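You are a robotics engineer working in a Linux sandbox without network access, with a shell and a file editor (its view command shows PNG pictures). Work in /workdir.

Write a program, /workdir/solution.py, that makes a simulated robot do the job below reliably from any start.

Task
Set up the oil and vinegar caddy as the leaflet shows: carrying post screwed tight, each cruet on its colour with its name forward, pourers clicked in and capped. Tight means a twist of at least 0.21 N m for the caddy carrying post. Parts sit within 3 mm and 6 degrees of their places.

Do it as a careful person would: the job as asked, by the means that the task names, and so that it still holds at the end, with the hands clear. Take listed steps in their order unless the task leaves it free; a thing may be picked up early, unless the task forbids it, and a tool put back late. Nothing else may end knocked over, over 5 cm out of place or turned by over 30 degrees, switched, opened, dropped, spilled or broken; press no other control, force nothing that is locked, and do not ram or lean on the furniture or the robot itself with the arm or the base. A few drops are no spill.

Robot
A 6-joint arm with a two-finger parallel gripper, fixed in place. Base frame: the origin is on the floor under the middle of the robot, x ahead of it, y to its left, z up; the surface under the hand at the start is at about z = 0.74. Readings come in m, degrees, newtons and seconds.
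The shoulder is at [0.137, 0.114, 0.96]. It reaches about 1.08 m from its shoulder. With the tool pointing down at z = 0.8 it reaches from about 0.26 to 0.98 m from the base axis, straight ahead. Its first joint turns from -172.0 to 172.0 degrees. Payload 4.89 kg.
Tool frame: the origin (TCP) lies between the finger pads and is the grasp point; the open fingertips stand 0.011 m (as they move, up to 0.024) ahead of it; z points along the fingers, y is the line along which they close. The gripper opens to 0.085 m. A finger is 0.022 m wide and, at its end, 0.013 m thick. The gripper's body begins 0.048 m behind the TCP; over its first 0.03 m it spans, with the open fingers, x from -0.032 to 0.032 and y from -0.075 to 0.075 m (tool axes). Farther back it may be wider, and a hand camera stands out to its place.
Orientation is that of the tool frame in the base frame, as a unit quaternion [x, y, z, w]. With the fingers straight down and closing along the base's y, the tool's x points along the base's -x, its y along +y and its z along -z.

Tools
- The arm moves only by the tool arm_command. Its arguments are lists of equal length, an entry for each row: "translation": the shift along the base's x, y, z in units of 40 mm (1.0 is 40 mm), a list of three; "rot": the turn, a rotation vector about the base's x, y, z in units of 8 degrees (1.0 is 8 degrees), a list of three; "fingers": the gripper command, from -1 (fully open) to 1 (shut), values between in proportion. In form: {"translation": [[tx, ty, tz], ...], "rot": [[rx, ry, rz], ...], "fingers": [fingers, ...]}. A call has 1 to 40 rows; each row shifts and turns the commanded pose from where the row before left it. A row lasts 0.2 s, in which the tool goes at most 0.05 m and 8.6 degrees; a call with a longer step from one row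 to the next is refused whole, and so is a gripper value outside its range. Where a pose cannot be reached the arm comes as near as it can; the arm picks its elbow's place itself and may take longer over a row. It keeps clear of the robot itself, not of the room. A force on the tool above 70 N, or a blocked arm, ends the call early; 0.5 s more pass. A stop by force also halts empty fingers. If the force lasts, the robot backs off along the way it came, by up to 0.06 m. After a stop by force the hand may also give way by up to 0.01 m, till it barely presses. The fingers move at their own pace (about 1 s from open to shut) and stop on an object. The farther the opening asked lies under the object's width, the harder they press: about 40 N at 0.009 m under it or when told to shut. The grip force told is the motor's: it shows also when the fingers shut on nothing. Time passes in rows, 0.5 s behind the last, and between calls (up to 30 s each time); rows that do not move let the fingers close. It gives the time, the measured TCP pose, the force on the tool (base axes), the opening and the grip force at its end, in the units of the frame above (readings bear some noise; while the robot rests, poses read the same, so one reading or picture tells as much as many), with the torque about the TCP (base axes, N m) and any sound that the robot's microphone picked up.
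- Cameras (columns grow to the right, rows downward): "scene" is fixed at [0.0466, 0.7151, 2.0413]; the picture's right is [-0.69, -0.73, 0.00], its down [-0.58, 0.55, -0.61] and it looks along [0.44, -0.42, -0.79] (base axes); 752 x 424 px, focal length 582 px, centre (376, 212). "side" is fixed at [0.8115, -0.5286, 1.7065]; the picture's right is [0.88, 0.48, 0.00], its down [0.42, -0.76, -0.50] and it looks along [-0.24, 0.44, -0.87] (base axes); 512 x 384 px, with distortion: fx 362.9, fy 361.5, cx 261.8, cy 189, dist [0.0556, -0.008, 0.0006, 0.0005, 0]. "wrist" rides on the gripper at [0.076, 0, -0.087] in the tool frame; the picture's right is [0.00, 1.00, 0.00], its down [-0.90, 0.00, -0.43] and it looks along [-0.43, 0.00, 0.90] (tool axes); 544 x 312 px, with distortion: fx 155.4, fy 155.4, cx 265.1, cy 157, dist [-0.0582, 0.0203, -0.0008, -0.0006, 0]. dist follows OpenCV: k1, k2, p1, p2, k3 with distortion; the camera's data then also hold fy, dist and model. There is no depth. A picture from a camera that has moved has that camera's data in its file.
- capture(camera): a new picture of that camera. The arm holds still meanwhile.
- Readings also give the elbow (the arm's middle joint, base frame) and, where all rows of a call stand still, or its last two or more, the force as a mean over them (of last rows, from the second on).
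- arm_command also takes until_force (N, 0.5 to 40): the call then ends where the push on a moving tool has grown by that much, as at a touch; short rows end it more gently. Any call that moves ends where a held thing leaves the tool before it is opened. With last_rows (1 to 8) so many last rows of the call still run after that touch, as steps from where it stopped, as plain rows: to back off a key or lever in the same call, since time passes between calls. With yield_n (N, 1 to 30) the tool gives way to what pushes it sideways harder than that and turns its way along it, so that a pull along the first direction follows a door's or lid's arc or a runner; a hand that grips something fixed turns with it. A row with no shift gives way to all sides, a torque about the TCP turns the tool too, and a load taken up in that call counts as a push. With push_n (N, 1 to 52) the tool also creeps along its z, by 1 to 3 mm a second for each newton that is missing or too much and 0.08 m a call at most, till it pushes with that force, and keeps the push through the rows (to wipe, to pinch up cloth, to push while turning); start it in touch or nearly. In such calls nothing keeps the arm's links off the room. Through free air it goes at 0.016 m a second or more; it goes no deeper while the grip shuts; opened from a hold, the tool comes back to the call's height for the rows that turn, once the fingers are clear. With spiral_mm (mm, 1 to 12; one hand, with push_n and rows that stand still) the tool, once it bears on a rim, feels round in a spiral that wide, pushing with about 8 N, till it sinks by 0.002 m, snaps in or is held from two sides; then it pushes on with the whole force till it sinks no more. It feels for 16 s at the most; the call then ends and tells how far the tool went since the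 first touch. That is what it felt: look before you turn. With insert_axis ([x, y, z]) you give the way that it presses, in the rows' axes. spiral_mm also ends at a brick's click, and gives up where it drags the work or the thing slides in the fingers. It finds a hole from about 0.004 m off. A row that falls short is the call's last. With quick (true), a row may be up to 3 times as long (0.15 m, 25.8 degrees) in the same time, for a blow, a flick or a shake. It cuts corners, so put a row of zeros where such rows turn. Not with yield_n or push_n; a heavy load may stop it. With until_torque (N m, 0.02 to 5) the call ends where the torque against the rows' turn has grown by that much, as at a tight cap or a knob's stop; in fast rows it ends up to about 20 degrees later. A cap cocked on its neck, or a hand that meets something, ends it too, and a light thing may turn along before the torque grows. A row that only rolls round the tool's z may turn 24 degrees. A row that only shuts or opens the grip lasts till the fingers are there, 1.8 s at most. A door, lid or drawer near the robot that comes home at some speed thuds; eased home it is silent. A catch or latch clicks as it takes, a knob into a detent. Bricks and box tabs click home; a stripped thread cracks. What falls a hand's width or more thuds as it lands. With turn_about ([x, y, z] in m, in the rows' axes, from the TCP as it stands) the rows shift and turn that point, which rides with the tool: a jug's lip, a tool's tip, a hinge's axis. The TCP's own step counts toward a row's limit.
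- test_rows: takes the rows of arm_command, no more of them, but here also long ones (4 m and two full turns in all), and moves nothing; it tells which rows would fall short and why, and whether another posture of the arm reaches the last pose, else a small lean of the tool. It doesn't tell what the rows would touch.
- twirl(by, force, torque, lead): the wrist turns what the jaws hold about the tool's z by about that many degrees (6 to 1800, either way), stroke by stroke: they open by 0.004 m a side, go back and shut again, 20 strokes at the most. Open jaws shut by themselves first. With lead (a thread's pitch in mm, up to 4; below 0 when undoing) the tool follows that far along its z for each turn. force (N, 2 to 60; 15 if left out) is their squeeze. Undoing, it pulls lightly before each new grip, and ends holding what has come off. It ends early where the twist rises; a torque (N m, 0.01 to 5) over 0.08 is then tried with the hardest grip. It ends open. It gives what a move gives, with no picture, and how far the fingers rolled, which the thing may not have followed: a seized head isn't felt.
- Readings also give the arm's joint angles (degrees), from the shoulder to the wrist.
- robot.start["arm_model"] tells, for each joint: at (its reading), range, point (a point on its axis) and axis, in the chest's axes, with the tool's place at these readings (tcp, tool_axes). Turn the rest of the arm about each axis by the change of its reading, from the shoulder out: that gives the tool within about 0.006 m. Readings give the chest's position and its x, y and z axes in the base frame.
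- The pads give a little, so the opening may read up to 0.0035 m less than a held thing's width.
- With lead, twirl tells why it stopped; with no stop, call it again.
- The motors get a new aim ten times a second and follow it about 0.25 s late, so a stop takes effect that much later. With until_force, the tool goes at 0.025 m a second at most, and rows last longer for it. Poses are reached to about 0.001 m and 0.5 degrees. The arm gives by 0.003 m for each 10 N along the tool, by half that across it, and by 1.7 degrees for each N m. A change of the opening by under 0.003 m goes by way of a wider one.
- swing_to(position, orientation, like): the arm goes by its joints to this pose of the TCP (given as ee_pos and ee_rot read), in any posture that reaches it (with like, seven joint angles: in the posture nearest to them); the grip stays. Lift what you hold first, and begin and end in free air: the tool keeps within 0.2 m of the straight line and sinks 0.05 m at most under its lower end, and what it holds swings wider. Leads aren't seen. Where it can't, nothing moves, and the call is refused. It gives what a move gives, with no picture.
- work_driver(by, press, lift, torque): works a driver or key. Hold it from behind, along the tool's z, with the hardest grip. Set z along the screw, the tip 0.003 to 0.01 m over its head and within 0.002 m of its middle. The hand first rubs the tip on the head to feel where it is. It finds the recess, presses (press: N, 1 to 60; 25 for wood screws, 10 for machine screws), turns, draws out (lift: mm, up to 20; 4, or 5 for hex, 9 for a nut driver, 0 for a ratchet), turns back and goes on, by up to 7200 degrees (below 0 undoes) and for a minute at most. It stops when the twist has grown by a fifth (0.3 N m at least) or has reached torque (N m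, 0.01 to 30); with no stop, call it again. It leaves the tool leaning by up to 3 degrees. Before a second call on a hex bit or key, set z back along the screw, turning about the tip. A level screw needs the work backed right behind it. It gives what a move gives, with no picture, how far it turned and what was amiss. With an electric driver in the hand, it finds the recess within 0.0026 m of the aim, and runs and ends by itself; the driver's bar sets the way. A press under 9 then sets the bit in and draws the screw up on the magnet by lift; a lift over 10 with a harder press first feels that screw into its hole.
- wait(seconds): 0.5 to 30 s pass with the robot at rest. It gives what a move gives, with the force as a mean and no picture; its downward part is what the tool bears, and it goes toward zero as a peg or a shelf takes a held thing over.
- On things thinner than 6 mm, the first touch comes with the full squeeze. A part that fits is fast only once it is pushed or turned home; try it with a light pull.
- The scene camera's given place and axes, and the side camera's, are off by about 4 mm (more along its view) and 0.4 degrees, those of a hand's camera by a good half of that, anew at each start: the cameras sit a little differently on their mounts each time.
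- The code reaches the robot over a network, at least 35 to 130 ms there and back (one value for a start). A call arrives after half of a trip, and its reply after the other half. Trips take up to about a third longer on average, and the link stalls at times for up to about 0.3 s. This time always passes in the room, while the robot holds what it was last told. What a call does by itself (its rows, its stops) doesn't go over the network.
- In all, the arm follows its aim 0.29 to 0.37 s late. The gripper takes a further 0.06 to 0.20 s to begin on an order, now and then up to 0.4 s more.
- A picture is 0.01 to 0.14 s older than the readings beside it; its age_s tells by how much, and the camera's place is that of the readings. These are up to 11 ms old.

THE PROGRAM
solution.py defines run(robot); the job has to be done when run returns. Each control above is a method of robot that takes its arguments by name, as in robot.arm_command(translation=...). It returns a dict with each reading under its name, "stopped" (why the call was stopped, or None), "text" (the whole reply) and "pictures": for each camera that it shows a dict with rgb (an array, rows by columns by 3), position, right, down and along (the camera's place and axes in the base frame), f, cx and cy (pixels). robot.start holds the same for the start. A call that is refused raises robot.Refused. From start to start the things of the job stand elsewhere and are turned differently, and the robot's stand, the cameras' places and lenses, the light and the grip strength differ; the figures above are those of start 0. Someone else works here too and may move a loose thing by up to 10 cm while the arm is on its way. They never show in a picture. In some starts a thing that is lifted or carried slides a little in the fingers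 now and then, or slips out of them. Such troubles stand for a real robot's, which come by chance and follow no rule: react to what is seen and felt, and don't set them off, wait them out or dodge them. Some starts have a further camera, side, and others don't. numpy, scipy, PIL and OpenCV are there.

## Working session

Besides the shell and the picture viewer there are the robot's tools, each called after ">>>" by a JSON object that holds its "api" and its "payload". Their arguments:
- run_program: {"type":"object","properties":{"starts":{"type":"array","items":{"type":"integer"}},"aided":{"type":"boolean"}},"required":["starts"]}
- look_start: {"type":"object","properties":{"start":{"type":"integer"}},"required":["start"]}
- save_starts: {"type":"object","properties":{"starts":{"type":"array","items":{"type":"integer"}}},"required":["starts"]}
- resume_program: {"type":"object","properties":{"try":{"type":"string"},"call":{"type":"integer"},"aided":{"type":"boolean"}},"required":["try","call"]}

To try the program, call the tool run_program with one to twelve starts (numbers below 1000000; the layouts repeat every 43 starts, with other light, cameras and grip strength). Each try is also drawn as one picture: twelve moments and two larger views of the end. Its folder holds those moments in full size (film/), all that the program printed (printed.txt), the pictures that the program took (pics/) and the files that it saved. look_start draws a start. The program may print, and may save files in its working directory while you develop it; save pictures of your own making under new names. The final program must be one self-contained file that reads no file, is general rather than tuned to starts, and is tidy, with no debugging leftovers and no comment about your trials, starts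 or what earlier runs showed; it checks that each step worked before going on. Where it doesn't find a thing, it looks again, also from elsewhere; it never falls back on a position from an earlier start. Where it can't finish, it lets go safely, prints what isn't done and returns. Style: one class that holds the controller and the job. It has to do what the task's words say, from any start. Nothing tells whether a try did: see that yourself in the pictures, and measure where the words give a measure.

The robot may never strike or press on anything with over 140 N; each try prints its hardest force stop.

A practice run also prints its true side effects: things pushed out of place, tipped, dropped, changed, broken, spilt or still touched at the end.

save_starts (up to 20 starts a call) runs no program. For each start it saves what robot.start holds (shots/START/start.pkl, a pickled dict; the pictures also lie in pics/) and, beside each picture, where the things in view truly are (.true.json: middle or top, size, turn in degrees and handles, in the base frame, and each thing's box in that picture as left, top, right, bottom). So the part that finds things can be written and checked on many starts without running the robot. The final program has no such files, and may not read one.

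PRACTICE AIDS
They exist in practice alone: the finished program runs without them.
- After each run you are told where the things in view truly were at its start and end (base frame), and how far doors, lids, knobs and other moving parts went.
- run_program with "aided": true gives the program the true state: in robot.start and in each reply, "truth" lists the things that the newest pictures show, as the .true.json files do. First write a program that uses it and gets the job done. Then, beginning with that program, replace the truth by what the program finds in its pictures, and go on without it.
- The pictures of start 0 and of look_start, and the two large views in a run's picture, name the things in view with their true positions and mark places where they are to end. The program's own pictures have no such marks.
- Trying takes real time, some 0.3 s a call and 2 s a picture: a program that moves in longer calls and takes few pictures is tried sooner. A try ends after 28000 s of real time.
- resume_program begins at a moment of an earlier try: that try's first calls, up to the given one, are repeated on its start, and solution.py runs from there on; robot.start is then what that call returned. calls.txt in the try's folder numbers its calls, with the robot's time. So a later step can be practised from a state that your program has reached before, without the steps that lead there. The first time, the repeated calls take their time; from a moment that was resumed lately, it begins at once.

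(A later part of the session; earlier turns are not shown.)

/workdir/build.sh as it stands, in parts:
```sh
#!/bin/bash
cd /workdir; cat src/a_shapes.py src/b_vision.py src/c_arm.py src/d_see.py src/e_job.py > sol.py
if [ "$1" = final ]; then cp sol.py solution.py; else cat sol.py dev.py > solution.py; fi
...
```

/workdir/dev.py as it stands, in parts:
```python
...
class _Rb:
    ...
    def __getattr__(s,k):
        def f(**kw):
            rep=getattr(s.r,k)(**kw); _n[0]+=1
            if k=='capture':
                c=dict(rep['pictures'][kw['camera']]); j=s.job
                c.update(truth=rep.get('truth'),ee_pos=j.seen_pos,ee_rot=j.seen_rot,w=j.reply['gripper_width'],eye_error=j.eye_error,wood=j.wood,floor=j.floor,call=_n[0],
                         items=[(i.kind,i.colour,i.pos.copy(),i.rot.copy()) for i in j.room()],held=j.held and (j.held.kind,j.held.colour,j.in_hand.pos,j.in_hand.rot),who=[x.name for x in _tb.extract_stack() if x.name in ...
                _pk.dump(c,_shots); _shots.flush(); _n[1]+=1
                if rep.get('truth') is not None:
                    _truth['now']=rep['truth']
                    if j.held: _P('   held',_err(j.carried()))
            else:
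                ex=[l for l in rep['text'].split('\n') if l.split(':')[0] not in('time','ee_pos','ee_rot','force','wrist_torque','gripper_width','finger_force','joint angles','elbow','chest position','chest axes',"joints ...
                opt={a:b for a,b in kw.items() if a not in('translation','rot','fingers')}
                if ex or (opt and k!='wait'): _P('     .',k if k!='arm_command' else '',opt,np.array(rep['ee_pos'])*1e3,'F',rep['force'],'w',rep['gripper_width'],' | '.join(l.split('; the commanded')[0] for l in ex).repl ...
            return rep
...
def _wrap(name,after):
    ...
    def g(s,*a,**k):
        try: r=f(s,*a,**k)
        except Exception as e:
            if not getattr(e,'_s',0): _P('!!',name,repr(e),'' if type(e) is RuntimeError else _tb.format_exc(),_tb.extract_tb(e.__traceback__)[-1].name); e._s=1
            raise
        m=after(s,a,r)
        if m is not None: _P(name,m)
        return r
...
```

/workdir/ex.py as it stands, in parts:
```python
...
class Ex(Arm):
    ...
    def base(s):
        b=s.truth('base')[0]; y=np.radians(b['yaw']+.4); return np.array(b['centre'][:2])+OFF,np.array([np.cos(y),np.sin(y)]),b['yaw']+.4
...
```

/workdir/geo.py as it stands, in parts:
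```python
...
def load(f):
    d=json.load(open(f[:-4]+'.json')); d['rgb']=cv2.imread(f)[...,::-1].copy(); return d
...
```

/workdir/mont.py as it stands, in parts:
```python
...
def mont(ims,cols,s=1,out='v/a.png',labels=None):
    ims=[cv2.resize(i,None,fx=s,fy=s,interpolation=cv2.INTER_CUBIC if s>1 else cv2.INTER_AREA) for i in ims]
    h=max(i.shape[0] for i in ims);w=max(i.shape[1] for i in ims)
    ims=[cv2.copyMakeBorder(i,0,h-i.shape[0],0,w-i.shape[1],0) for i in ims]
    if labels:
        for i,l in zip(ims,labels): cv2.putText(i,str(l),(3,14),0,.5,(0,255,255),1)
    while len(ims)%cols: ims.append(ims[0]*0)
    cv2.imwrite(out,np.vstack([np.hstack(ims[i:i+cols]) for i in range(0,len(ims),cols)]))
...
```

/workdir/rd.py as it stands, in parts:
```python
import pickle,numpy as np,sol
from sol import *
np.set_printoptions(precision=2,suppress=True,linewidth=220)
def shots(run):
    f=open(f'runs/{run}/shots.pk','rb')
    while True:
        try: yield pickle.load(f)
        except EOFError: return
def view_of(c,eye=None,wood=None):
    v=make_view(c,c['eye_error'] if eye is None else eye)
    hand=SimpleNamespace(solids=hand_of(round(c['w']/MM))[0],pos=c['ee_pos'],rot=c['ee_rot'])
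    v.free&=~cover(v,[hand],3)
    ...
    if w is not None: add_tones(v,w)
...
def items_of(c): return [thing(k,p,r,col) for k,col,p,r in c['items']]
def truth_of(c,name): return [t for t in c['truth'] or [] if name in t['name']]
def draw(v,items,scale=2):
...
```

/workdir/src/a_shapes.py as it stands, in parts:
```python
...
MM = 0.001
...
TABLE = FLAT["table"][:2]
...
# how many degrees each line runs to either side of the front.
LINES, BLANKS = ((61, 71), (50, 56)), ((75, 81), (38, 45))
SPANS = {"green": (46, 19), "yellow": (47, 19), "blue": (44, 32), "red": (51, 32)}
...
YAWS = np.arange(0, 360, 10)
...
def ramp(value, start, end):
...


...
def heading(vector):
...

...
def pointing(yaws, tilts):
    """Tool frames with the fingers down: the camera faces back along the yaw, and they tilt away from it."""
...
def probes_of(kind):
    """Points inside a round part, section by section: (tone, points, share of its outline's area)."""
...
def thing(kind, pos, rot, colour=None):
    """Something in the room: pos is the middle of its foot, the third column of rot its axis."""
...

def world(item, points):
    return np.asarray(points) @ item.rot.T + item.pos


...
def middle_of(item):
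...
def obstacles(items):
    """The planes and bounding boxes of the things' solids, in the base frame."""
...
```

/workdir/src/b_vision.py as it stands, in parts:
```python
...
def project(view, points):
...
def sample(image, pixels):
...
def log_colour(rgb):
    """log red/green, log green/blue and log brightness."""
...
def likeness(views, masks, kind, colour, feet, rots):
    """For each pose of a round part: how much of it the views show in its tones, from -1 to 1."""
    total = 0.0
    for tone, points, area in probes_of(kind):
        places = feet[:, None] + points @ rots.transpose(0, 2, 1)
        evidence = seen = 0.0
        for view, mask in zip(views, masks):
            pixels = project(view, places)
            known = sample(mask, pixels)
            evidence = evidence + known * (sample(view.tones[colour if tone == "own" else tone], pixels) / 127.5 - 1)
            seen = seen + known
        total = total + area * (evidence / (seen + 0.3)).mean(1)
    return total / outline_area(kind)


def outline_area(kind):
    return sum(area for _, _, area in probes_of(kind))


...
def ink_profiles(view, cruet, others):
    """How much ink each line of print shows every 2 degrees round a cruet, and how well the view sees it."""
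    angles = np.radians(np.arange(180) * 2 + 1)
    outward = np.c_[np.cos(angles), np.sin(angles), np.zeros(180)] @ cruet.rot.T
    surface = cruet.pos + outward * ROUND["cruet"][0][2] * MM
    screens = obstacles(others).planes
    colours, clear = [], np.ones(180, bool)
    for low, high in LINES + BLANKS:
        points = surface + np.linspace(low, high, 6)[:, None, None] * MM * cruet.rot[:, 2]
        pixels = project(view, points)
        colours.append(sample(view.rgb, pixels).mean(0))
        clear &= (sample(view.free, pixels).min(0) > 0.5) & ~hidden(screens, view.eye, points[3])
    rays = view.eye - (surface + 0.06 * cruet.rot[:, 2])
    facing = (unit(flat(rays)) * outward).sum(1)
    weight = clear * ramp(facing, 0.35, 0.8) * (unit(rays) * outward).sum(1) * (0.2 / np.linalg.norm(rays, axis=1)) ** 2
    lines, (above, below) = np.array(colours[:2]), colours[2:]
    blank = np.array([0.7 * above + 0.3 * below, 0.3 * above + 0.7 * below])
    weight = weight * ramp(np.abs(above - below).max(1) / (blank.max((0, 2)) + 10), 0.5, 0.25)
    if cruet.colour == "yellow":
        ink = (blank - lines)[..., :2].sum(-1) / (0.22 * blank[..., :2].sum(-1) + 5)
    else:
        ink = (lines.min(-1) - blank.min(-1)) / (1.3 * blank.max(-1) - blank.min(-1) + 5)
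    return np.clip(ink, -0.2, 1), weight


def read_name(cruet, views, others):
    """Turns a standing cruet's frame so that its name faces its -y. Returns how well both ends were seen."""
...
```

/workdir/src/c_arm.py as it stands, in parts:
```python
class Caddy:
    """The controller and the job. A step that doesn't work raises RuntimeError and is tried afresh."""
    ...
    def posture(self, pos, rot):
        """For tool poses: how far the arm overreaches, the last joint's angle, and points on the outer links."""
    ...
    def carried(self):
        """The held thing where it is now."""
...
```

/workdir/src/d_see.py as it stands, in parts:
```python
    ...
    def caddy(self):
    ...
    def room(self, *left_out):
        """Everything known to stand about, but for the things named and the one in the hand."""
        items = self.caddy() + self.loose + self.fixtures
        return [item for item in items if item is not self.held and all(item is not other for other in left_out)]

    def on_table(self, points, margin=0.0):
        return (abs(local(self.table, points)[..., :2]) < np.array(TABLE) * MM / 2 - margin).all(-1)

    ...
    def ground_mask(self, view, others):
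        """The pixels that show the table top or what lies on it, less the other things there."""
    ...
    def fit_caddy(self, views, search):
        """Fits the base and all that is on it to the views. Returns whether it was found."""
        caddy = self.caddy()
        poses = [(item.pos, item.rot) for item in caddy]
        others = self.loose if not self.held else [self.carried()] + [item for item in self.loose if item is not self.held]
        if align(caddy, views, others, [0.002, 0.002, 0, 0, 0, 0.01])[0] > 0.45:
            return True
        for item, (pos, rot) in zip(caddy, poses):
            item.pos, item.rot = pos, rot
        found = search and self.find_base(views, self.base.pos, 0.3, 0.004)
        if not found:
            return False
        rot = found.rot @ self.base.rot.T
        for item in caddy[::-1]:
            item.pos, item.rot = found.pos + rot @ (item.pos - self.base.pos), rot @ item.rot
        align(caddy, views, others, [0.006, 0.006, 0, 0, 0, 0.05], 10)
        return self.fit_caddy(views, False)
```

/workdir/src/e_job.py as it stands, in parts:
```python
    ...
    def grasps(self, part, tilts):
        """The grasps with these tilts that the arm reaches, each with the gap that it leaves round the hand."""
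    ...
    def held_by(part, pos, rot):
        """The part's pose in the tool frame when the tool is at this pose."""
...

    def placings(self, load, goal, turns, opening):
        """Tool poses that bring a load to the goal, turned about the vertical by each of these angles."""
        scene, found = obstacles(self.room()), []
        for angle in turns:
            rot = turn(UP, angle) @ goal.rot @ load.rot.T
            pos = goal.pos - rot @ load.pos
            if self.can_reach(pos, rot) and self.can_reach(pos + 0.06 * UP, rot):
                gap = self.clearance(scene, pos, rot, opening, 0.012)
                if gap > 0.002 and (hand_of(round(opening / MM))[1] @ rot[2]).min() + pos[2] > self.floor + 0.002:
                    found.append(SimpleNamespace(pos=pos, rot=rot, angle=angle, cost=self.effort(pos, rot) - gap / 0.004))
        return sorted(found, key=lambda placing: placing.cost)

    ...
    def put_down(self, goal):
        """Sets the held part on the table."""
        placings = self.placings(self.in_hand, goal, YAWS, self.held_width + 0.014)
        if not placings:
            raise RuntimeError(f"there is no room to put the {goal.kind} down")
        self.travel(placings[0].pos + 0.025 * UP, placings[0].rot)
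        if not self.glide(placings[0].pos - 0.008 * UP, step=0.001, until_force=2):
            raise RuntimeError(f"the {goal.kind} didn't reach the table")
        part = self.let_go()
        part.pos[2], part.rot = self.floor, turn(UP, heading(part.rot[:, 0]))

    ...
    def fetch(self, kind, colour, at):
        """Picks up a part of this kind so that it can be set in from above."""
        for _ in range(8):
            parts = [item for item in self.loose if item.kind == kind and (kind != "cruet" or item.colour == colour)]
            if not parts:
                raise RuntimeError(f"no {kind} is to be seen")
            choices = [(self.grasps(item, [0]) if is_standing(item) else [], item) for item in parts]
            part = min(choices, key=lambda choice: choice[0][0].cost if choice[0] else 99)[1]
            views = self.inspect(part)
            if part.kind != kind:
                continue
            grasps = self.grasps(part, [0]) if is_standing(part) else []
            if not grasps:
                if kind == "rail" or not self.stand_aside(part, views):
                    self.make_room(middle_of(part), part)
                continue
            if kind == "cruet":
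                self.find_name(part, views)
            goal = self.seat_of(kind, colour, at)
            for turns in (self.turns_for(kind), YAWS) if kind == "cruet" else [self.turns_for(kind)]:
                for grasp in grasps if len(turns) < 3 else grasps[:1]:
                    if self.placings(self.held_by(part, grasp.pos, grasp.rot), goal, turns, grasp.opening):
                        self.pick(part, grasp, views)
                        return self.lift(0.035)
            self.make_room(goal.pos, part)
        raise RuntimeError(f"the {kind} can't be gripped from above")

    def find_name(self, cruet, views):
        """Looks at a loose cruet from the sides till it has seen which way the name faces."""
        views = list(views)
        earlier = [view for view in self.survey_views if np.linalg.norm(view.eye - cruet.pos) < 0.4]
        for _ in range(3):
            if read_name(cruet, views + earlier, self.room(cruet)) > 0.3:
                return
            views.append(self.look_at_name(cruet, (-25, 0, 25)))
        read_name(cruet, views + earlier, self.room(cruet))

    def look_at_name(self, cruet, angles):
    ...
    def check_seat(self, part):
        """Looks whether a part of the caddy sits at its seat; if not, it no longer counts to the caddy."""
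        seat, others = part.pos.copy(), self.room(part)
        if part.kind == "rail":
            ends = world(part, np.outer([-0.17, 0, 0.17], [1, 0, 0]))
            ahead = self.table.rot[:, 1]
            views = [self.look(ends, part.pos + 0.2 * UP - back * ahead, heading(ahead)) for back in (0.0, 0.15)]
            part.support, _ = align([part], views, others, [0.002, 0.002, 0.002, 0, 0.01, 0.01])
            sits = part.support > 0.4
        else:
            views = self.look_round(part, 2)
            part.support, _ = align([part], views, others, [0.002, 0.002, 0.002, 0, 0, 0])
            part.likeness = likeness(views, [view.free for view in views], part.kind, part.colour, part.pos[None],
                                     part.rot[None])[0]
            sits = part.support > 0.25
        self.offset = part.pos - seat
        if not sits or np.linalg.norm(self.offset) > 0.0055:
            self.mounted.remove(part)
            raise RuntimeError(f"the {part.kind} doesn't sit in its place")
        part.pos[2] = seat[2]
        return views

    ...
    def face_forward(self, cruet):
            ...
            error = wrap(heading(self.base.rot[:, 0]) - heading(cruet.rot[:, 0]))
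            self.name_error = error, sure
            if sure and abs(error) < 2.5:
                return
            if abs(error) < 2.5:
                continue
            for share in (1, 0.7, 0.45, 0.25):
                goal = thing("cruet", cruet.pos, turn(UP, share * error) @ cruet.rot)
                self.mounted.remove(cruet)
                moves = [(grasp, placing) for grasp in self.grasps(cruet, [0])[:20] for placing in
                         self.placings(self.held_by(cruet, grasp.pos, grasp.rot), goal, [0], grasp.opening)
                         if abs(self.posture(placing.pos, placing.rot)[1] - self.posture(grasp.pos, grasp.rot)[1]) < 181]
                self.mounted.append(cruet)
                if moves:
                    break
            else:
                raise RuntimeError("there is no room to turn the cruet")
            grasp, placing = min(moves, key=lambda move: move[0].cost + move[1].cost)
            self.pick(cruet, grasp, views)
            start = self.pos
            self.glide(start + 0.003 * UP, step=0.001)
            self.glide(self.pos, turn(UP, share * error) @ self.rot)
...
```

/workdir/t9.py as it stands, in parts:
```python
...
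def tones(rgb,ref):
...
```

```bash
cd /workdir; cat > lg.sh <<'E'
#!/bin/bash
# lg.sh run [regex] [max]
grep -E "${2:-!!|FATAL}" /workdir/runs/$1/log.txt | cut -c1-${W:-210} | head -${3:-60}
E
./lg.sh 017_start0 . 200 | sed -n 1,75p | grep -v "until_force': 6"; echo; ./lg.sh 017_start1 . 16; echo; tail -12 runs/017_start4/log.txt | cut -c1-200
```

```text
[19|9] get_bearings eye [ 2.   2.7 -1.2] [-3.  -1.5  0.1] floor 0.7400 wood [ 22.3  29.5 514.2] ['wall', 'leaflet']
[62|30] survey 16 loose, fixtures ['wall', 'leaflet', 'holder'] cpu 23
    pourer@[765.8  -6.3 764. ] t0 L0.73 S0.75 err[-116.2  225.7    0. ] t0
[66|32] inspect pillar@[586.3 -95.2 760. ] t0 L0.37 S0.99 err[-0.7  0.8  0. ] t0
[73|33] pick pillar gap 11 tilt 0 w 17.9 F 39.8 inhand [-0.3  0.  37.7]
[77|34]    held pillar@[599.   21.4 906.8] t0 L0.00 S0.00 err[-1.  -0.6 -0.2] t0
[81|34]      .  {'until_force': 4} [541.4 -44.6 807.5] F [0.1, 0.7, 0.5] w 0.0179 stopped in row 15: touch
[82|34]      .  {'push_n': 10, 'spiral_mm': 4} [540.8 -45.5 799.9] F [-1.6, 0.6, -0.5] w 0.0179 the tool went since the first touch: [-0.001, -0.0009, 0.0] | stopped in row 3: it sank and bears again, or is hel
[83|34]      .  {'push_n': 10} [540.8 -45.6 799.8] F [-1.6, 0.8, 7.7] w 0.0179 
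[86|34] set_in ('pillar', None, -168) miss 0.1 fast True base@[543.6 123.3 776. ] t0 L0.00 S0.00 err[-0.4  0.3  0. ] t0 dyaw 0.4
[90|36] check_seat off [-0.5 -0.8  0.2] pillar@[541.4 -45.5 782. ] t0 L0.41 S1.00 err[-0.6  0.5  0. ] t0
[90|36] mount ('pillar', None, -168) t 175.6 cpu 25
[94|38] inspect pillar@[ 817.1 -176.4  760. ] t0 L0.38 S1.00 err[-0.9  0.6  0. ] t0
[101|39] pick pillar gap 6 tilt 0 w 17.9 F 39.8 inhand [-0.2  0.  35.7]
[105|40]    held pillar@[599.4 223.6 909.7] t0 L0.00 S0.00 err[-0.6 -0.4 -0.3] t0
[109|40]      .  {'until_force': 4} [545.3 290.4 808.8] F [1.2, -0.2, 0.0] w 0.0179 stopped in row 12: touch
[110|40]      .  {'push_n': 10, 'spiral_mm': 4} [545.6 288.8 797.5] F [0.5, -1.0, 0.8] w 0.0179 the tool went since the first touch: [0.0005, -0.0015, 0.0] | stopped in row 3: it sank and bears again, or is hel
[111|40]      .  {'push_n': 10} [545.7 289.  797.4] F [-2.1, -0.9, 9.9] w 0.0179 
[114|40] set_in ('pillar', None, 168) miss -0.3 fast True base@[543.4 122.4 776. ] t0 L0.00 S0.00 err[-0.6  0.4  0. ] t0 dyaw 0.4
[118|42] check_seat off [-0.  -0.5  0.5] pillar@[545.1 289.8 782. ] t0 L0.24 S1.00 err[-0.9  0.8  0. ] t0
[118|42] mount ('pillar', None, 168) t 233.8 cpu 27
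[122|44] inspect rail@[733.5 207.4 757.8] t0 L0.55 S0.66 err[-0.5  0.4  0.8] t0 dyaw 0.2
[129|45] pick rail gap 12 tilt 0 w 57.8 F 39.6 inhand [-0.   0.  15.6]
[133|46]    held rail@[453.  195.6 913. ] t0 L0.00 S0.00 err[-0.   0.6 -0. ] t0 dyaw -0.1
[137|46]      .  {'until_force': 4} [543.1 121.5 821.7] F [1.2, 0.2, -1.2] w 0.0578 stopped in row 15: touch
[138|46]      .  {'push_n': 10, 'spiral_mm': 4} [545.  120.8 810.1] F [-1.9, 0.0, 0.3] w 0.0578 the tool went since the first touch: [0.0016, -0.0008, 0.0] | stopped in row 3: it sank and bears again, or is hel
[139|46]      .  {'push_n': 10} [544.9 120.8 810.1] F [-3.9, -0.8, 9.7] w 0.0578 
[142|46] set_in ('rail', None, 0) miss 0.4 fast True base@[543.2 121.8 776. ] t0 L0.00 S0.00 err[-0.8  0.8  0. ] t0 dyaw 0.2
[146|48] check_seat off [1.5 0.1 0.4] rail@[544.7 121.9 797.5] t0 L0.55 S0.76 err[-0.3  0.9 -0.5] t0 dyaw 0.2
[146|48] mount ('rail', None, 0) t 298.8 cpu 29
[150|50] inspect post@[ 773.4 -233.   804.5] t0 L0.43 S0.90 err[-0.6  1.   0.5] t0
[157|51] pick post gap 12 tilt 0 w 29.8 F 39.1 inhand [ -0.    0.  124.2]
[161|52]    held post@[628.1 121.7 973.9] t12 L0.00 S0.00 err[-0.9 -0.3 -0.1] t12
[165|52]      .  {'until_force': 4} [542.3 121.1 929.3] F [-1.0, -0.5, 0.3] w 0.0298 stopped in row 16: touch
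[166|52]      . twirl {'by': 1800, 'force': 15, 'torque': 0.32, 'lead': 1.0} [543.4 121.  927.9] F [0.4, 0.0, -0.2] w 0.0442 fingers rolled: 1050.0 | strokes: 7
[167|52]      . twirl {'by': 1800, 'force': 15, 'torque': 0.32, 'lead': 1.0} [543.9 121.3 927.5] F [-0.2, -0.3, -0.3] w 0.0442 fingers rolled: 408.0 | strokes: 5 | stopped: the twist at the wrist rose to the to
[197|52] twist_taken 0.275
[199|52] set_in ('post', None, 0) miss -0.2 fast True base@[543.4 121.4 776. ] t0 L0.00 S0.00 err[-0.6  0.4  0. ] t0 dyaw 0.3
[203|54] check_seat off [-0.5  0.5  0.8] post@[543.  121.9 865.5] t0 L0.25 S0.85 err[-1.   0.9 -0.5] t0
[203|54] mount ('post', None, 0) t 495.1 cpu 31
[207|56] inspect cruet-green@[727.5 550.6 801. ] t0 L0.53 S0.81 err[-0.5  0.6  0. ] t0 dyaw 105.0
[207|56] find_name cruet-green@[727.5 550.6 801. ] t0 L0.53 S0.81 err[-0.5  0.6  0. ] t0 dyaw 0.5
[214|57] pick cruet gap 12 tilt 0 w 23.8 F 39.6 inhand [ -1.8   0.  126.9]
[218|58]    held cruet-green@[631.6  46.2 968.2] t12 L0.00 S0.00 err[-0.4  0.2  0.2] t12 dyaw 0.4
[222|58]      .  {'until_force': 4} [542.8  -4.7 894.6] F [0.0, -0.3, -1.4] w 0.0238 
[223|58]      .  {'until_force': 4} [542.8  -4.8 888.9] F [0.4, 0.2, 1.0] w 0.0238 stopped in row 10: touch
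[226|58] set_in ('cruet', 'green', -127) miss -0.0 fast True base@[543.5 121.5 776. ] t0 L0.00 S0.00 err[-0.5  0.5  0. ] t0 dyaw 0.1
[230|60] check_seat off [-1.2  0.7  0.7] cruet-green@[540.2  -4.8 823. ] t0 L0.56 S0.96 err[-0.8  0.2  0. ] t0 dyaw 0.1
[255|72] !! face_forward RuntimeError("the cruet's name doesn't come to face the front")  face_forward
[301|93] survey 11 loose, fixtures ['wall', 'leaflet', 'holder'] cpu 49
    pourer@[765.6  -6.6 764. ] t0 L0.71 S0.75 err[-116.4  225.4    0. ] t0
[305|95] check_seat off [ 0.2  0.1 -2.8] cruet-green@[540.4  -4.2 823. ] t0 L0.64 S0.82 err[-0.6  0.8  0. ] t0 dyaw -0.3
[329|107] !! face_forward RuntimeError("the cruet's name doesn't come to face the front")  face_forward
[375|128] survey 11 loose, fixtures ['wall', 'leaflet', 'holder'] cpu 66
    pourer@[765.8  -6.3 764. ] t0 L0.70 S0.74 err[-116.2  225.7    0. ] t0
[379|130] check_seat off [ 0.4  0.8 -2.6] cruet-green@[540.5  -4.1 823. ] t0 L0.63 S0.81 err[-0.5  0.9  0. ] t0 dyaw -0.5
[403|142] !! face_forward RuntimeError("the cruet's name doesn't come to face the front")  face_forward
[449|163] survey 11 loose, fixtures ['wall', 'leaflet', 'holder'] cpu 83
    pourer@[765.8  -6.7 764. ] t0 L0.65 S0.77 err[-116.2  225.3    0. ] t0
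[449|163] end cpu 83.10949904

[19|9] get_bearings eye [-0.2 -2.3  1.1] [-2.   1.6  0.4] floor 0.7398 wood [ 18.4  26.4 489. ] ['wall', 'leaflet']
[62|30] survey 16 loose, fixtures ['wall', 'leaflet', 'holder'] cpu 23
    pourer@[ 907.1 -293.6  763.8] t0 L0.80 S0.81 err[-62.9 -99.6  -0.2] t0
[66|32] !! inspect RuntimeError("the pillar isn't where it was")  inspect
[112|53] survey 16 loose, fixtures ['wall', 'leaflet', 'holder'] cpu 43
    pourer@[ 907.3 -293.5  763.8] t0 L0.78 S0.81 err[-62.7 -99.5  -0.2] t0
[116|55] !! inspect RuntimeError("the pillar isn't where it was")  inspect
[162|76] survey 16 loose, fixtures ['wall', 'leaflet', 'holder'] cpu 62
    pourer@[ 907.2 -293.5  763.8] t0 L0.79 S0.82 err[-62.8 -99.5  -0.2] t0
[166|78] !! inspect RuntimeError("the pillar isn't where it was")  inspect
[212|99] survey 16 loose, fixtures ['wall', 'leaflet', 'holder'] cpu 83
    pourer@[ 907.1 -293.5  763.8] t0 L0.73 S0.78 err[-62.9 -99.5  -0.2] t0
[212|99] end cpu 83.031663711

  File "solution.py", line 1239, in make_room
    if not any(self.stand_aside(item, self.inspect(item)) for item in near[:2]):
           ~~~^^^^^^^^^^^^^^^^^^^^^^^^^^^^^^^^^^^^^^^^^^^^^^^^^^^^^^^^^^^^^^^^^
  File "solution.py", line 1239, in <genexpr>
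    if not any(self.stand_aside(item, self.inspect(item)) for item in near[:2]):
               ~~~~~~~~~~~~~~~~^^^^^^^^^^^^^^^^^^^^^^^^^^
  File "solution.py", line 1212, in stand_aside
    self.loose.remove(part)
    ~~~~~~~~~~~~~~~~~^^^^^^
ValueError: The truth value of an array with more than one element is ambiguous. Use a.any() or a.all()

[183|61] end cpu 35.474840086
```

```bash
cd /workdir && rm -f v/a.png && cat mont.py && cat > t19.py <<'E'
from rd import *
from mont import mont
ims=[]
S=list(shots('017_start1'))
for i in (30,31):
    v=view_of(S[i]); ims.append(draw(v,[],1))
S0=[c for i,c in enumerate(shots('017_start0')) if i<64]
for i in (58,59,60,61):
    v=view_of(S0[i]); ims.append(draw(v,[],1))
    its=items_of(S0[i]); cr=[x for x in its if x.colour=='green'][0]
    ink,w=ink_profiles(v,cr,[x for x in its if x is not cr]); print(i,S0[i]['position'],w[105:165:3],ink[0,105:165:3])
mont(ims,2,1.3)
E
python t19.py
```

```text
import sys,cv2,numpy as np
def mont(ims,cols,s=1,out='v/a.png',labels=None):
    ims=[cv2.resize(i,None,fx=s,fy=s,interpolation=cv2.INTER_CUBIC if s>1 else cv2.INTER_AREA) for i in ims]
    h=max(i.shape[0] for i in ims);w=max(i.shape[1] for i in ims)
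    ims=[cv2.copyMakeBorder(i,0,h-i.shape[0],0,w-i.shape[1],0) for i in ims]
    if labels:
        for i,l in zip(ims,labels): cv2.putText(i,str(l),(3,14),0,.5,(0,255,255),1)
    while len(ims)%cols: ims.append(ims[0]*0)
    cv2.imwrite(out,np.vstack([np.hstack(ims[i:i+cols]) for i in range(0,len(ims),cols)]))
if __name__=='__main__':
    cols=int(sys.argv[1]);s=float(sys.argv[2]);box=sys.argv[3]
    ims=[cv2.imread(f) for f in sys.argv[4:]]
    if box!='-':
        x0,y0,x1,y1=map(int,box.split(','));ims=[i[y0:y1,x0:x1] for i in ims]
    mont(ims,cols,s,labels=[f.split('/')[-1][:-4] for f in sys.argv[4:]])
58 [ 0.54 -0.01  1.01] [-0. -0. -0. -0. -0. -0. -0. -0. -0. -0. -0. -0. -0. -0. -0. -0. -0. -0. -0. -0.] [0.04 0.08 0.12 0.15 0.2  0.19 0.17 0.15 0.15 0.16 0.16 0.14 0.13 0.12 0.13 0.11 0.1  0.08 0.06 0.06]
59 [ 0.67 -0.01  0.99] [0.01 0.03 0.01 0.   0.   0.   0.   0.   0.06 0.07 0.   0.   0.   0.06 0.05 0.05 0.07 0.1  0.08 0.04] [0.04 0.27 0.67 0.53 0.42 0.67 0.67 0.72 0.44 0.46 0.71 0.42 0.64 0.86 0.59 0.53 0.74 0.63 0.31 0.14]
60 [ 0.69 -0.07  0.95] [0.02 0.08 0.05 0.   0.   0.06 0.28 0.22 0.41 0.38 0.25 0.34 0.23 0.19 0.09 0.05 0.   0.   0.   0.  ] [0.13 0.05 0.91 0.87 0.31 1.   0.53 1.   0.32 0.38 1.   0.39 0.82 0.97 0.74 0.64 0.87 0.85 0.69 0.56]
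61 [0.69 0.06 0.95] [-0.    0.    0.    0.    0.02  0.1   0.2   0.27  0.44  0.6   0.64  0.58  0.64  0.7   0.73  0.73  0.72  0.63  0.62  0.6 ] [0.83 0.85 0.79 0.74 0.94 0.99 1.   0.8  0.29 0.81 0.84 0.34 0.94 0.91 0.36 0.88 0.87 0.32 0.05 0.02]
```

View /workdir/v/a.png

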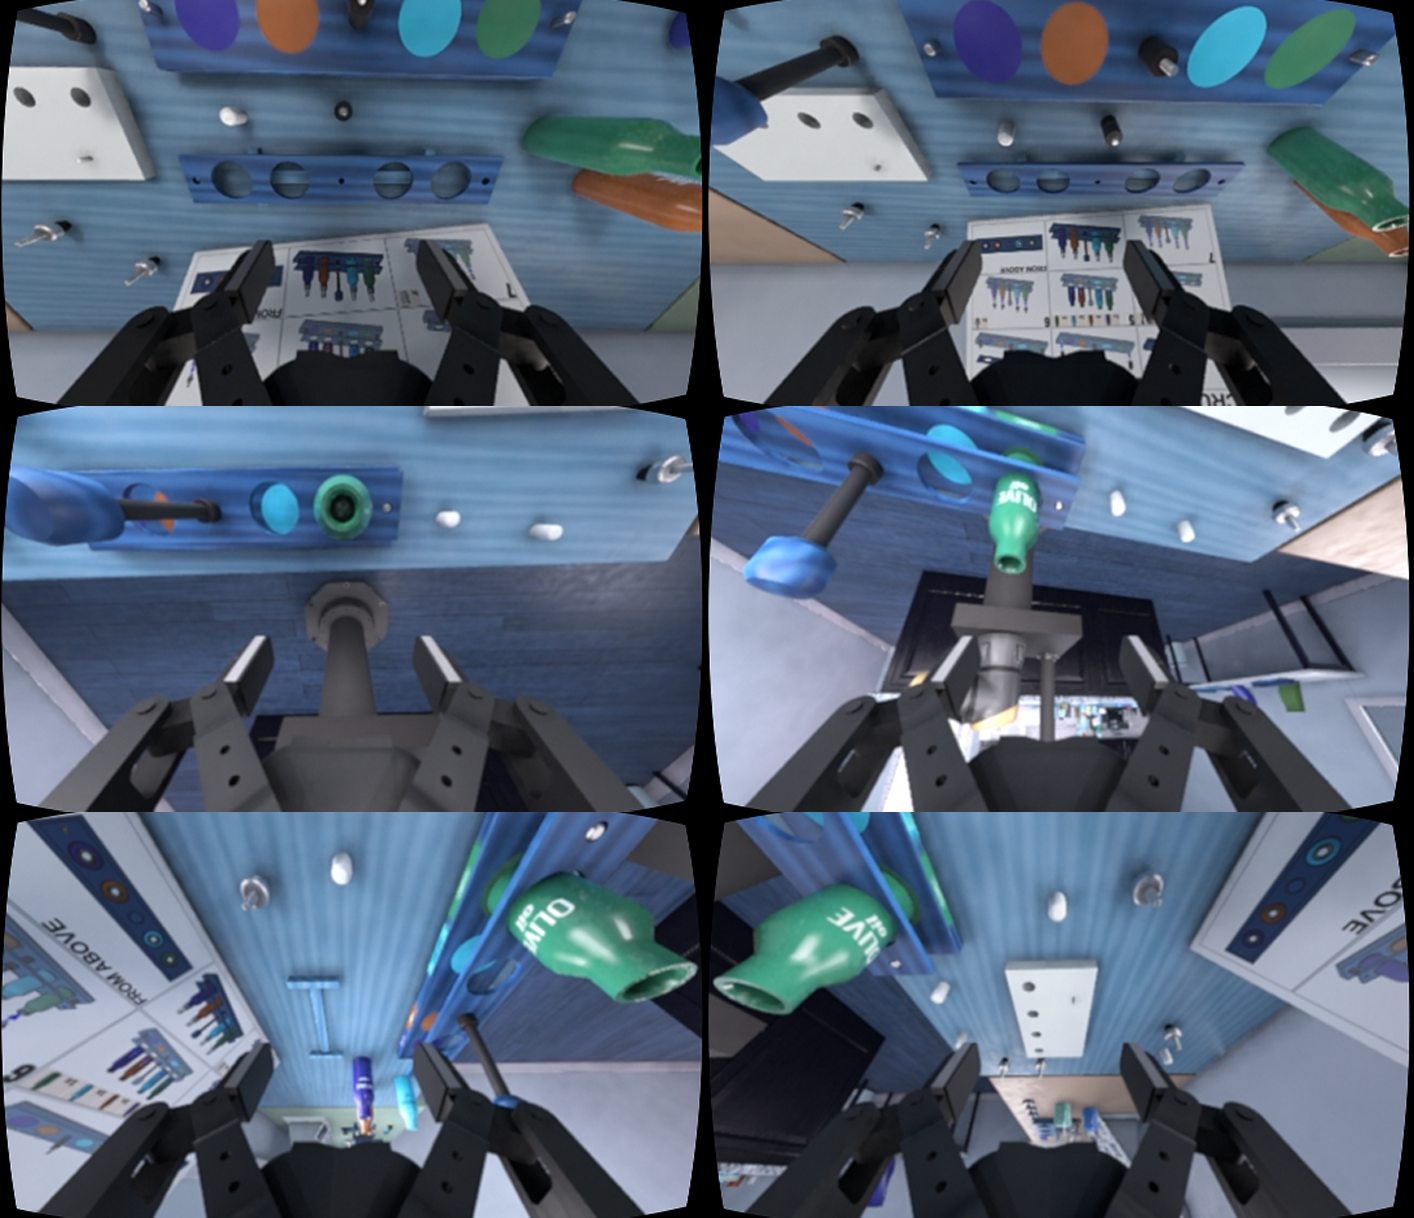

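```bash
cd /workdir && rm -f v/a.png && sed -i 's/cv2.imwrite(out,np.vstack(\(.*\)))$/cv2.imwrite(out,np.vstack(\1)[...,::-1])/' mont.py && sed -i 's/ims=\[cv2.imread(f) for f/ims=[cv2.imread(f)[...,::-1].copy() for f/' mont.py && cat >> rd.py <<'E'
def unwrap(v,cr):
    a=np.radians(np.arange(180,360,1)+.5); h=np.arange(90,30,-.5)
    P=np.dstack(np.broadcast_arrays(21.7*np.cos(a)[None],21.7*np.sin(a)[None],h[:,None]))*MM
    return np.uint8(sample(v.rgb,project(v,world(cr,P))))
def job_of(c,start=0):
    st=pickle.load(open(f'shots/{start}/start.pkl','rb')); j=Caddy(SimpleNamespace(start=st))
    its=items_of(c); j.base=its[0]; j.floor=c['floor']; j.wood=c['wood']; j.eye_error=c['eye_error']
    j.fixtures=[i for i in its if i.kind in('wall','leaflet','holder')]
    j.loose=[i for i in its[1:] if i.kind not in('wall','leaflet','holder')]
    w=j.fixtures[0]; j.table=thing('table',world(w,[0,-TABLE[1]/2*MM,0]),w.rot)
    return j
E
cat > t19.py <<'E'
from rd import *
from mont import mont
ims=[]
for run in ('017_start0','017_start3'):
  n=0
  for i,c in enumerate(shots(run)):
    if 'look_at_name' in c['who'] and n<4:
        n+=1; v=view_of(c); its=items_of(c); cr=[x for x in its if x.colour=='green'][0]
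        ims.append(unwrap(v,cr))
mont(ims,4,1.6)
S=[c for i,c in enumerate(shots('017_start1')) if i<32]
j=job_of(S[30]); V=[view_of(S[i]) for i in (30,31)]
p=[x for x in j.loose if x.kind=='pillar' and x.pos[0]>.7][0]
others=j.room(p); screens=[i for i in others if i.kind not in('base','rail','wall')]+[thing('studs',j.base.pos,j.base.rot)]
M=[j.ground_mask(v,screens) for v in V]
print(p.pos,[likeness([v],[m],'pillar',None,p.pos[None],p.rot[None]) for v,m in zip(V,M)])
for v in V:
    for tone,pts,area in probes_of('pillar'): print(tone,area,sample(v.tones[tone],project(v,world(p,pts))).astype(int))
E
python t19.py
```

```text
[0.76 0.09 0.74] [array([0.17], dtype=float32), array([-0.09], dtype=float32)]
dark 624.3599999999999 [ 29   0 255 199  57   0 255 251   6   0 255 215 150   0 255 255  54   0 255 255 152   0 255 255 169   7 211 255 202   2 255]
steel 65.96 [255 255 255 255 255 255]
dark 624.3599999999999 [ 71  20   0   0   0  61   8  72 155   0  61 140  41 237   2 165 159  42 218 218 154 175  28 242  24 214  48  77 155   0 227]
steel 65.96 [255 252 255 255 255 255]
```

View /workdir/v/a.png

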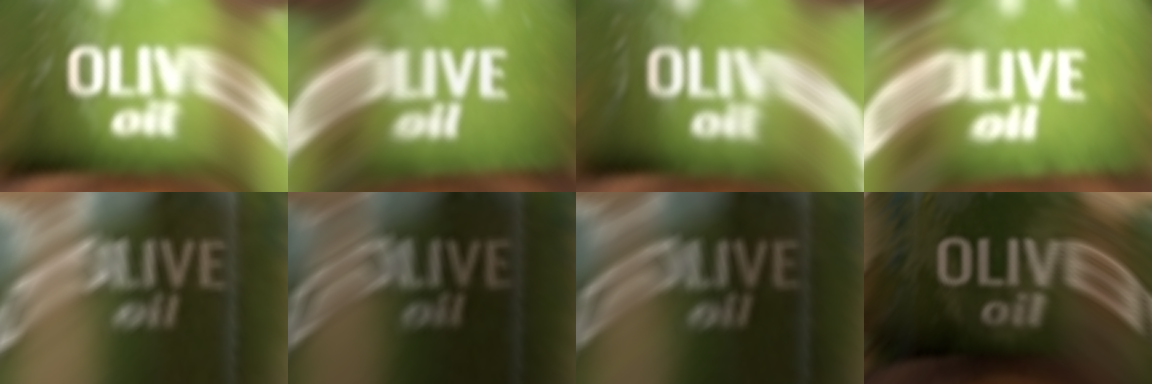

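```bash
cd /workdir && rm -f v/a.png && cat > t19.py <<'E'
from rd import *
from mont import mont
ims=[]
for run,ids in (('017_start1',(30,31)),('017_start0',(30,31,36,37)),('017_start3',(30,31,36,37)),('017_start4',(30,31))):
  for i,c in enumerate(shots(run)):
    if i>max(ids): break
    if i in ids:
        v=view_of(c); P=[x for x in items_of(c) if x.kind=='pillar' and x.pos[2]<.75]
        if i==ids[0] or i==36: p=min(P,key=lambda x:np.linalg.norm(x.pos[:2]-v.eye[:2]))
        u=np.int32(project(v,middle_of(p))); sl=np.s_[max(u[1]-20,0):u[1]+20,u[0]-20:u[0]+20]
        ims+=[v.rgb[sl],np.dstack([v.tones[k][sl] for k in('dark','steel','table')])]
        px=sample(v.rgb,project(v,world(p,probes_of('pillar')[0][1])))
        r,y,l=[a-b for a,b in zip(log_colour(px),c['wood'])]
        print(run,i,np.median(px,0),'warm',np.percentile(r+y,[10,50,90]),'light',np.percentile(l,[10,50,90]),'level',np.log(v.level)-c['wood'][2],c['wood'])
mont(ims,8,4)
E
python t19.py
```

```text
017_start1 30 [47. 44. 43.] warm [-0.4  -0.36 -0.26] light [-1.42 -0.98 -0.2 ] level -0.15255257893924146 [0.18 0.26 4.89]
017_start1 31 [38. 31. 25.] warm [-0.44 -0.16 -0.06] light [-1.59 -1.28 -0.69] level -0.10118962956583655 [0.18 0.26 4.89]
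017_start0 30 [101.  89.  86.] warm [-0.48 -0.39 -0.26] light [-1.03 -0.59  0.08] level -0.08918286078724691 [0.22 0.3  5.14]
017_start0 31 [56. 48. 41.] warm [-0.42 -0.27 -0.16] light [-1.38 -1.15 -0.89] level -0.08848138398554983 [0.22 0.3  5.14]
017_start0 36 [80. 72. 69.] warm [-0.44 -0.37 -0.18] light [-1.48 -0.78 -0.17] level -0.27829885400234566 [0.22 0.3  5.14]
017_start0 37 [47. 40. 34.] warm [-0.41 -0.25 -0.18] light [-1.53 -1.31 -1.01] level -0.22054866076982016 [0.22 0.3  5.14]
017_start3 30 [46. 38. 36.] warm [-0.42 -0.36 -0.27] light [-1.13 -0.93  0.19] level -0.023026953365541836 [0.22 0.3  4.71]
017_start3 31 [25. 19. 17.] warm [-0.34 -0.23 -0.07] light [-1.57 -1.49 -1.28] level -0.015331186696002419 [0.22 0.3  4.71]
017_start3 36 [69. 61. 57.] warm [-0.48 -0.41 -0.37] light [-0.62 -0.5   0.4 ] level -0.03389691155199426 [0.22 0.3  4.71]
017_start3 37 [29. 26. 22.] warm [-0.39 -0.28 -0.16] light [-1.38 -1.24 -1.13] level -0.03842110785724451 [0.22 0.3  4.71]
017_start4 30 [46. 41. 35.] warm [-0.5  -0.44 -0.39] light [-1.35 -1.06  0.27] level -0.2045159987462286 [0.2  0.33 4.91]
017_start4 31 [35. 28. 24.] warm [-0.46 -0.28 -0.14] light [-1.47 -1.38 -0.92] level -0.14923423940334235 [0.2  0.33 4.91]
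```

View /workdir/v/a.png

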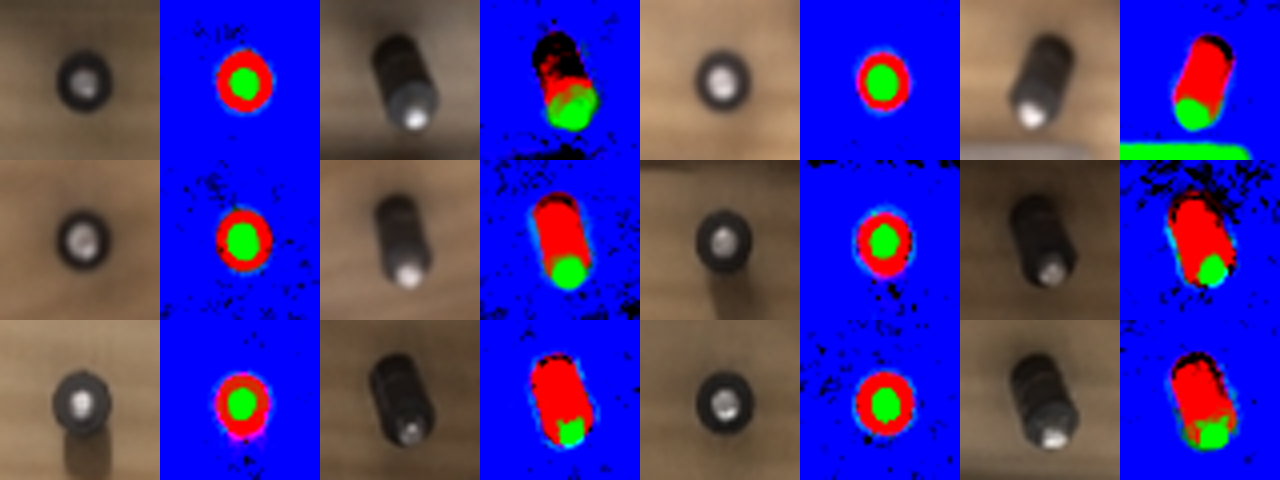

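```bash
cd /workdir && cat > ed.py <<'E'
def sub(p,a,b,n=1):
    s=open(p).read(); assert s.count(a)>=1,(p,a); open(p,'w').write(s.replace(a,b) if n==0 else s.replace(a,b,n))
def cut(p,a,b,new):
    s=open(p).read(); i=s.index(a); j=s.index(b,i) if b else len(s); open(p,'w').write(s[:i]+new+s[j:])
A,B,C,D,E='src/a_shapes.py','src/b_vision.py','src/c_arm.py','src/d_see.py','src/e_job.py'
E
python - <<'E'
from ed import *
sub(A,'def world(item, points):','''def without(items, *left_out):
    return [item for item in items if all(item is not other for other in left_out)]


def world(item, points):''')
sub(A,'((75, 81), (38, 45))','((74, 80), (43, 47))')
cut(D,'        items = self.caddy() + self.loose + self.fixtures','    def on_table','''        return without(self.caddy() + self.loose + self.fixtures, self.held, *left_out)

''')
sub(D,'[self.carried()] + [item for item in self.loose if item is not self.held]','[self.carried()] + without(self.loose, self.held)')
sub(E,'''    def placings(self, load, goal, turns, opening):
        """Tool poses that bring a load to the goal, turned about the vertical by each of these angles."""
        scene, found = obstacles(self.room()), []''','''    def placings(self, part, load, goal, turns, opening):
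        """Tool poses that bring a part, held as load, to the goal, turned about the vertical by these angles."""
        scene, found = obstacles(self.room(part)), []''')
sub(E,'''            self.loose.remove(part)
            placings = self.placings(self.held_by(part, grasp.pos, grasp.rot), goal, YAWS[::2], grasp.opening)
            self.loose.append(part)
            if placings:
''','''            if self.placings(part, self.held_by(part, grasp.pos, grasp.rot), goal, YAWS[::2], grasp.opening):
''')
sub(E,'self.placings(self.in_hand,','self.placings(self.held, self.in_hand,',0)
sub(E,'if self.placings(self.held_by(part,','if self.placings(part, self.held_by(part,')
sub(E,'self.placings(self.held_by(cruet,','self.placings(cruet, self.held_by(cruet,')
sub(E,'                self.mounted.remove(cruet)\n','')
sub(E,'                self.mounted.append(cruet)\n','')
sub(E,'''        self.loose.remove(part)
        self.mounted.append(part)''','''        self.loose, self.mounted = without(self.loose, part), self.mounted + [part]''')
sub(E,'self.mounted.remove(part)','self.mounted = without(self.mounted, part)')
cut(B,'    total = 0.0\n    for tone, points, area in probes_of(kind):','def outline_area','''    total = 0.0
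    names = [colour if tone == "own" else tone for tone, _, _ in probes_of(kind)]
    for name, (_, points, area) in zip(names, probes_of(kind)):
        places = feet[:, None] + points @ rots.transpose(0, 2, 1)
        evidence = seen = 0.0
        for view, mask in zip(views, masks):
            pixels = project(view, places)
            known = sample(mask, pixels)
            fit = np.max([sample(view.tones[other], pixels) * (1 if other == name else 0.6) for other in set(names)], 0)
            evidence = evidence + known * (fit / 127.5 - 1)
            seen = seen + known
        total = total + area * (evidence / (seen + 0.3)).mean(1)
    return total / outline_area(kind)


''')
sub(B,'''    weight = weight * ramp(np.abs(above - below).max(1) / (blank.max((0, 2)) + 10), 0.5, 0.25)
''','''    paleness = [(strip.min(1) + 5) / (strip.max(1) + 5) for strip in (above, below)]
    weight = weight * ramp(abs(paleness[0] - paleness[1]), 0.45, 0.2) * ramp(np.minimum(*paleness), 0.9, 0.75)
''')
sub(B,'[0.7 * above + 0.3 * below, 0.3 * above + 0.7 * below]','[0.65 * above + 0.35 * below, 0.25 * above + 0.75 * below]')
sub(E,'''        for _ in range(3):
            if read_name(cruet, views + earlier, self.room(cruet)) > 0.3:
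                return
            views.append(self.look_at_name(cruet, (-25, 0, 25)))''','''        for angles in ((-25, 0, 25), (35, 60), (-35, -60)):
            if read_name(cruet, views + earlier, self.room(cruet)) > 0.3:
                return
            views.append(self.look_at_name(cruet, angles))''')
sub('dev.py',"call=_n[0],","call=_n[0],subject=_truth.get('subject'),")
sub('dev.py',"""        try: r=f(s,*a,**k)""","""        if name in('inspect','check_seat','find_name','face_forward','pick'): _truth['subject']=(a[0].kind,a[0].colour,a[0].pos.copy(),a[0].rot.copy(),_n[1])
        try: r=f(s,*a,**k)""")
E
./build.sh; ./lg.sh 017_start4 'inspect|survey|post@|set_in|held' ; cat > t19.py <<'E'
from rd import *
for run in ('017_start0','017_start3'):
  S=[c for c in shots(run) if 'face_forward' in c['who']]
  for k in range(0,len(S),12):
    its=items_of(S[k]); cr=[x for x in its if x.colour=='green'][0]
    s=read_name(cr,[view_of(c) for c in S[k:k+2]],without(its,cr)); print(run,s,heading(cr.rot[:,0]),truth_of(S[k],'green')[0]['yaw'])
c=[c for c in shots('017_start4') if 'inspect' in c['who']][-1]
j=job_of(c,4); p=[x for x in j.loose if x.kind=='post'][0]; print(p.pos,p.rot[:,2])
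print([(g.gap,g.rot[:,2]) for g in j.grasps(p,(-52,-45,-38,38,45,52,20,-20,0))])
print([(x.kind,x.pos) for x in j.room() if np.linalg.norm(x.pos-p.pos)<.25])
for yaw in heading(p.rot[:,2])+np.array([0,180]):
    for t in (-52,-38,-25,0,25,38,52):
        r=pointing(yaw,t); print(round(yaw),t,round(r[:,2]@p.rot[:,2],2),j.posture(world(p,[0,0,.111]),r)[:2])
E
python t19.py
```

```text
1508 sol.py
[62|30] survey 16 loose, fixtures ['wall', 'leaflet', 'holder'] cpu 22
    post@[ 747.8 -438.1  752.9] t87 L0.60 S0.82 err[-1.2 -0.1 -0.1] t87
[66|32] inspect pillar@[ 534.7 -301.7  759.7] t0 L0.42 S0.99 err[-1.3  0.3 -0.3] t0
[77|34]    held pillar@[552.4 -64.4 910.3] t1 L0.00 S0.00 err[-1.6 -0.4 -0.7] t1
[82|34]      .  {'push_n': 10, 'spiral_mm': 4} [ 485.5 -128.5  795.8] F [-1.5, 1.3, 0.5] w 0.018 the tool went since the first touch: [-0.0031, 0.0017, -0.0006] | stopped in row 3: it sank and bears again, or i
[86|34] set_in ('pillar', None, -168) miss -0.6 fast True base@[511.4  36.4 775.7] t0 L0.00 S0.00 err[-1.6  0.4 -0.3] t0 dyaw -0.1
[94|38] inspect pillar@[ 850.1 -261.1  759.7] t0 L0.44 S0.97 err[-0.9 -0.1 -0.3] t0
[105|40]    held pillar@[581.5 136.5 908.8] t0 L0.00 S0.00 err[-0.5  0.5 -0.2] t0
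[113|40] set_in ('pillar', None, 168) miss -0.2 fast True base@[510.3  37.1 775.7] t0 L0.00 S0.00 err[-0.7  0.1 -0.3] t0 dyaw 0.8
[121|44] inspect rail@[661.   70.1 757.5] t0 L0.63 S0.72 err[-1.   0.1  0.5] t0 dyaw 0.1
[132|46]    held rail@[419.8 111.8 912.6] t0 L0.00 S0.00 err[-0.2 -0.2 -0.4] t0 dyaw 0.0
[137|46]      .  {'push_n': 10, 'spiral_mm': 4} [509.9  35.1 810.2] F [-0.9, 0.4, 1.5] w 0.0576 the tool went since the first touch: [0.0, -0.0006, -0.0039] | stopped in row 3: it sank and bears again, or is he
[141|46] set_in ('rail', None, 0) miss 0.5 fast True base@[509.6  37.4 775.7] t0 L0.00 S0.00 err[-1.4  0.4 -0.3] t0 dyaw 0.3
[151|51] inspect post@[ 747.7 -438.   753.4] t87 L0.46 S0.86 err[-1.3 -0.   0.4] t87
[157|54] inspect pourer@[ 759.8 -190.8  763.7] t0 L0.88 S0.85 err[  10.8 -207.8   -0.3] t0
[177|58] inspect post@[ 747.7 -438.   752.7] t87 L0.58 S0.89 err[-1.3 -0.  -0.3] t87
[183|61] inspect pourer@[ 807.9 -310.7  763.7] t0 L0.70 S0.80 err[ 260.9 -100.7   -0.3] t0
    if not any(self.stand_aside(item, self.inspect(item)) for item in near[:2]):
    if not any(self.stand_aside(item, self.inspect(item)) for item in near[:2]):
    if not any(self.stand_aside(item, self.inspect(item)) for item in near[:2]):
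    if not any(self.stand_aside(item, self.inspect(item)) for item in near[:2]):
017_start0 0.4628171101662783 87.38733597194012 89.0
017_start0 0.4727919819690131 86.03704654744689 89.0
017_start0 0.48693615950996705 85.4974494306601 89.0
017_start3 0.5632248265983252 -86.53773179411743 -85.0
017_start3 0.48089889718830464 -86.71800819679716 -85.0
017_start3 0.646589222174371 -85.50543030368887 -85.0
[ 0.68 -0.43  0.75] [ 0.99 -0.14  0.06]
[(0.011999999999999997, array([ 0., -0., -1.])), (0.011999999999999997, array([ 0., -0., -1.])), (0.011999999999999997, array([ 0.34, -0.05, -0.94])), (0.011999999999999997, array([-0.,  0., -1.])), (0.011999999999999997, array([ 0.34, -0.05, -0.94])), (0.011999999999999997, array([-0.,  0., -1.])), (0.011999999999999997, array([ 0.61, -0.09, -0.79])), (0.011999999999999997, array([ 0.34, -0.05, -0.94])), (0.011999999999999997, array([ 0.61, -0.09, -0.79])), (0.011999999999999997, array([ 0.34, -0.05, -0.94])), (0.011999999999999997, array([ 0.61, -0.09, -0.79])), (0.011999999999999997, array([ 0.7 , -0.1 , -0.71])), (0.011999999999999997, array([ 0.78, -0.11, -0.62])), (0.011999999999999997, array([ 0.61, -0.09, -0.79])), (0.011999999999999997, array([ 0.7 , -0.1 , -0.71])), (0.011999999999999997, array([ 0.78, -0.11, -0.62]))]
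[('post', array([ 0.68, -0.43,  0.75])), ('cap', array([ 0.46, -0.42,  0.74])), ('pourer', array([ 0.81, -0.31,  0.74])), ('holder', array([ 0.64, -0.3 ,  0.74]))]
-8 -52 -0.82 (np.float64(0.1572357553352488), np.float64(-16.922088950627543))
-8 -38 -0.66 (np.float64(0.10186443400541623), np.float64(-22.190768228560042))
-8 -25 -0.47 (np.float64(0.047773741564778205), np.float64(-26.361563543637324))
-8 0 -0.06 (np.float64(-0.05641751811965656), np.float64(-31.973503084534396))
-8 25 0.37 (np.float64(-0.14500877650894828), np.float64(-33.43214466576667))
-8 38 0.57 (np.float64(-0.17589780860101034), np.float64(-31.87747465926176))
-8 52 0.75 (np.float64(-0.19022478134084775), np.float64(-27.712526441427496))
172 -52 0.75 (np.float64(-0.19022478134084775), np.float64(152.28747355857251))
172 -38 0.57 (np.float64(-0.17589780860101034), np.float64(148.12252534073826))
172 -25 0.37 (np.float64(-0.1450087765089484), np.float64(146.56785533423334))
172 0 -0.06 (np.float64(-0.05641751811965656), np.float64(148.0264969154656))
172 25 -0.47 (np.float64(0.047773741564778094), np.float64(153.63843645636268))
172 38 -0.66 (np.float64(0.10186443400541634), np.float64(157.80923177143998))
172 52 -0.82 (np.float64(0.1572357553352488), np.float64(163.07791104937246))
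```

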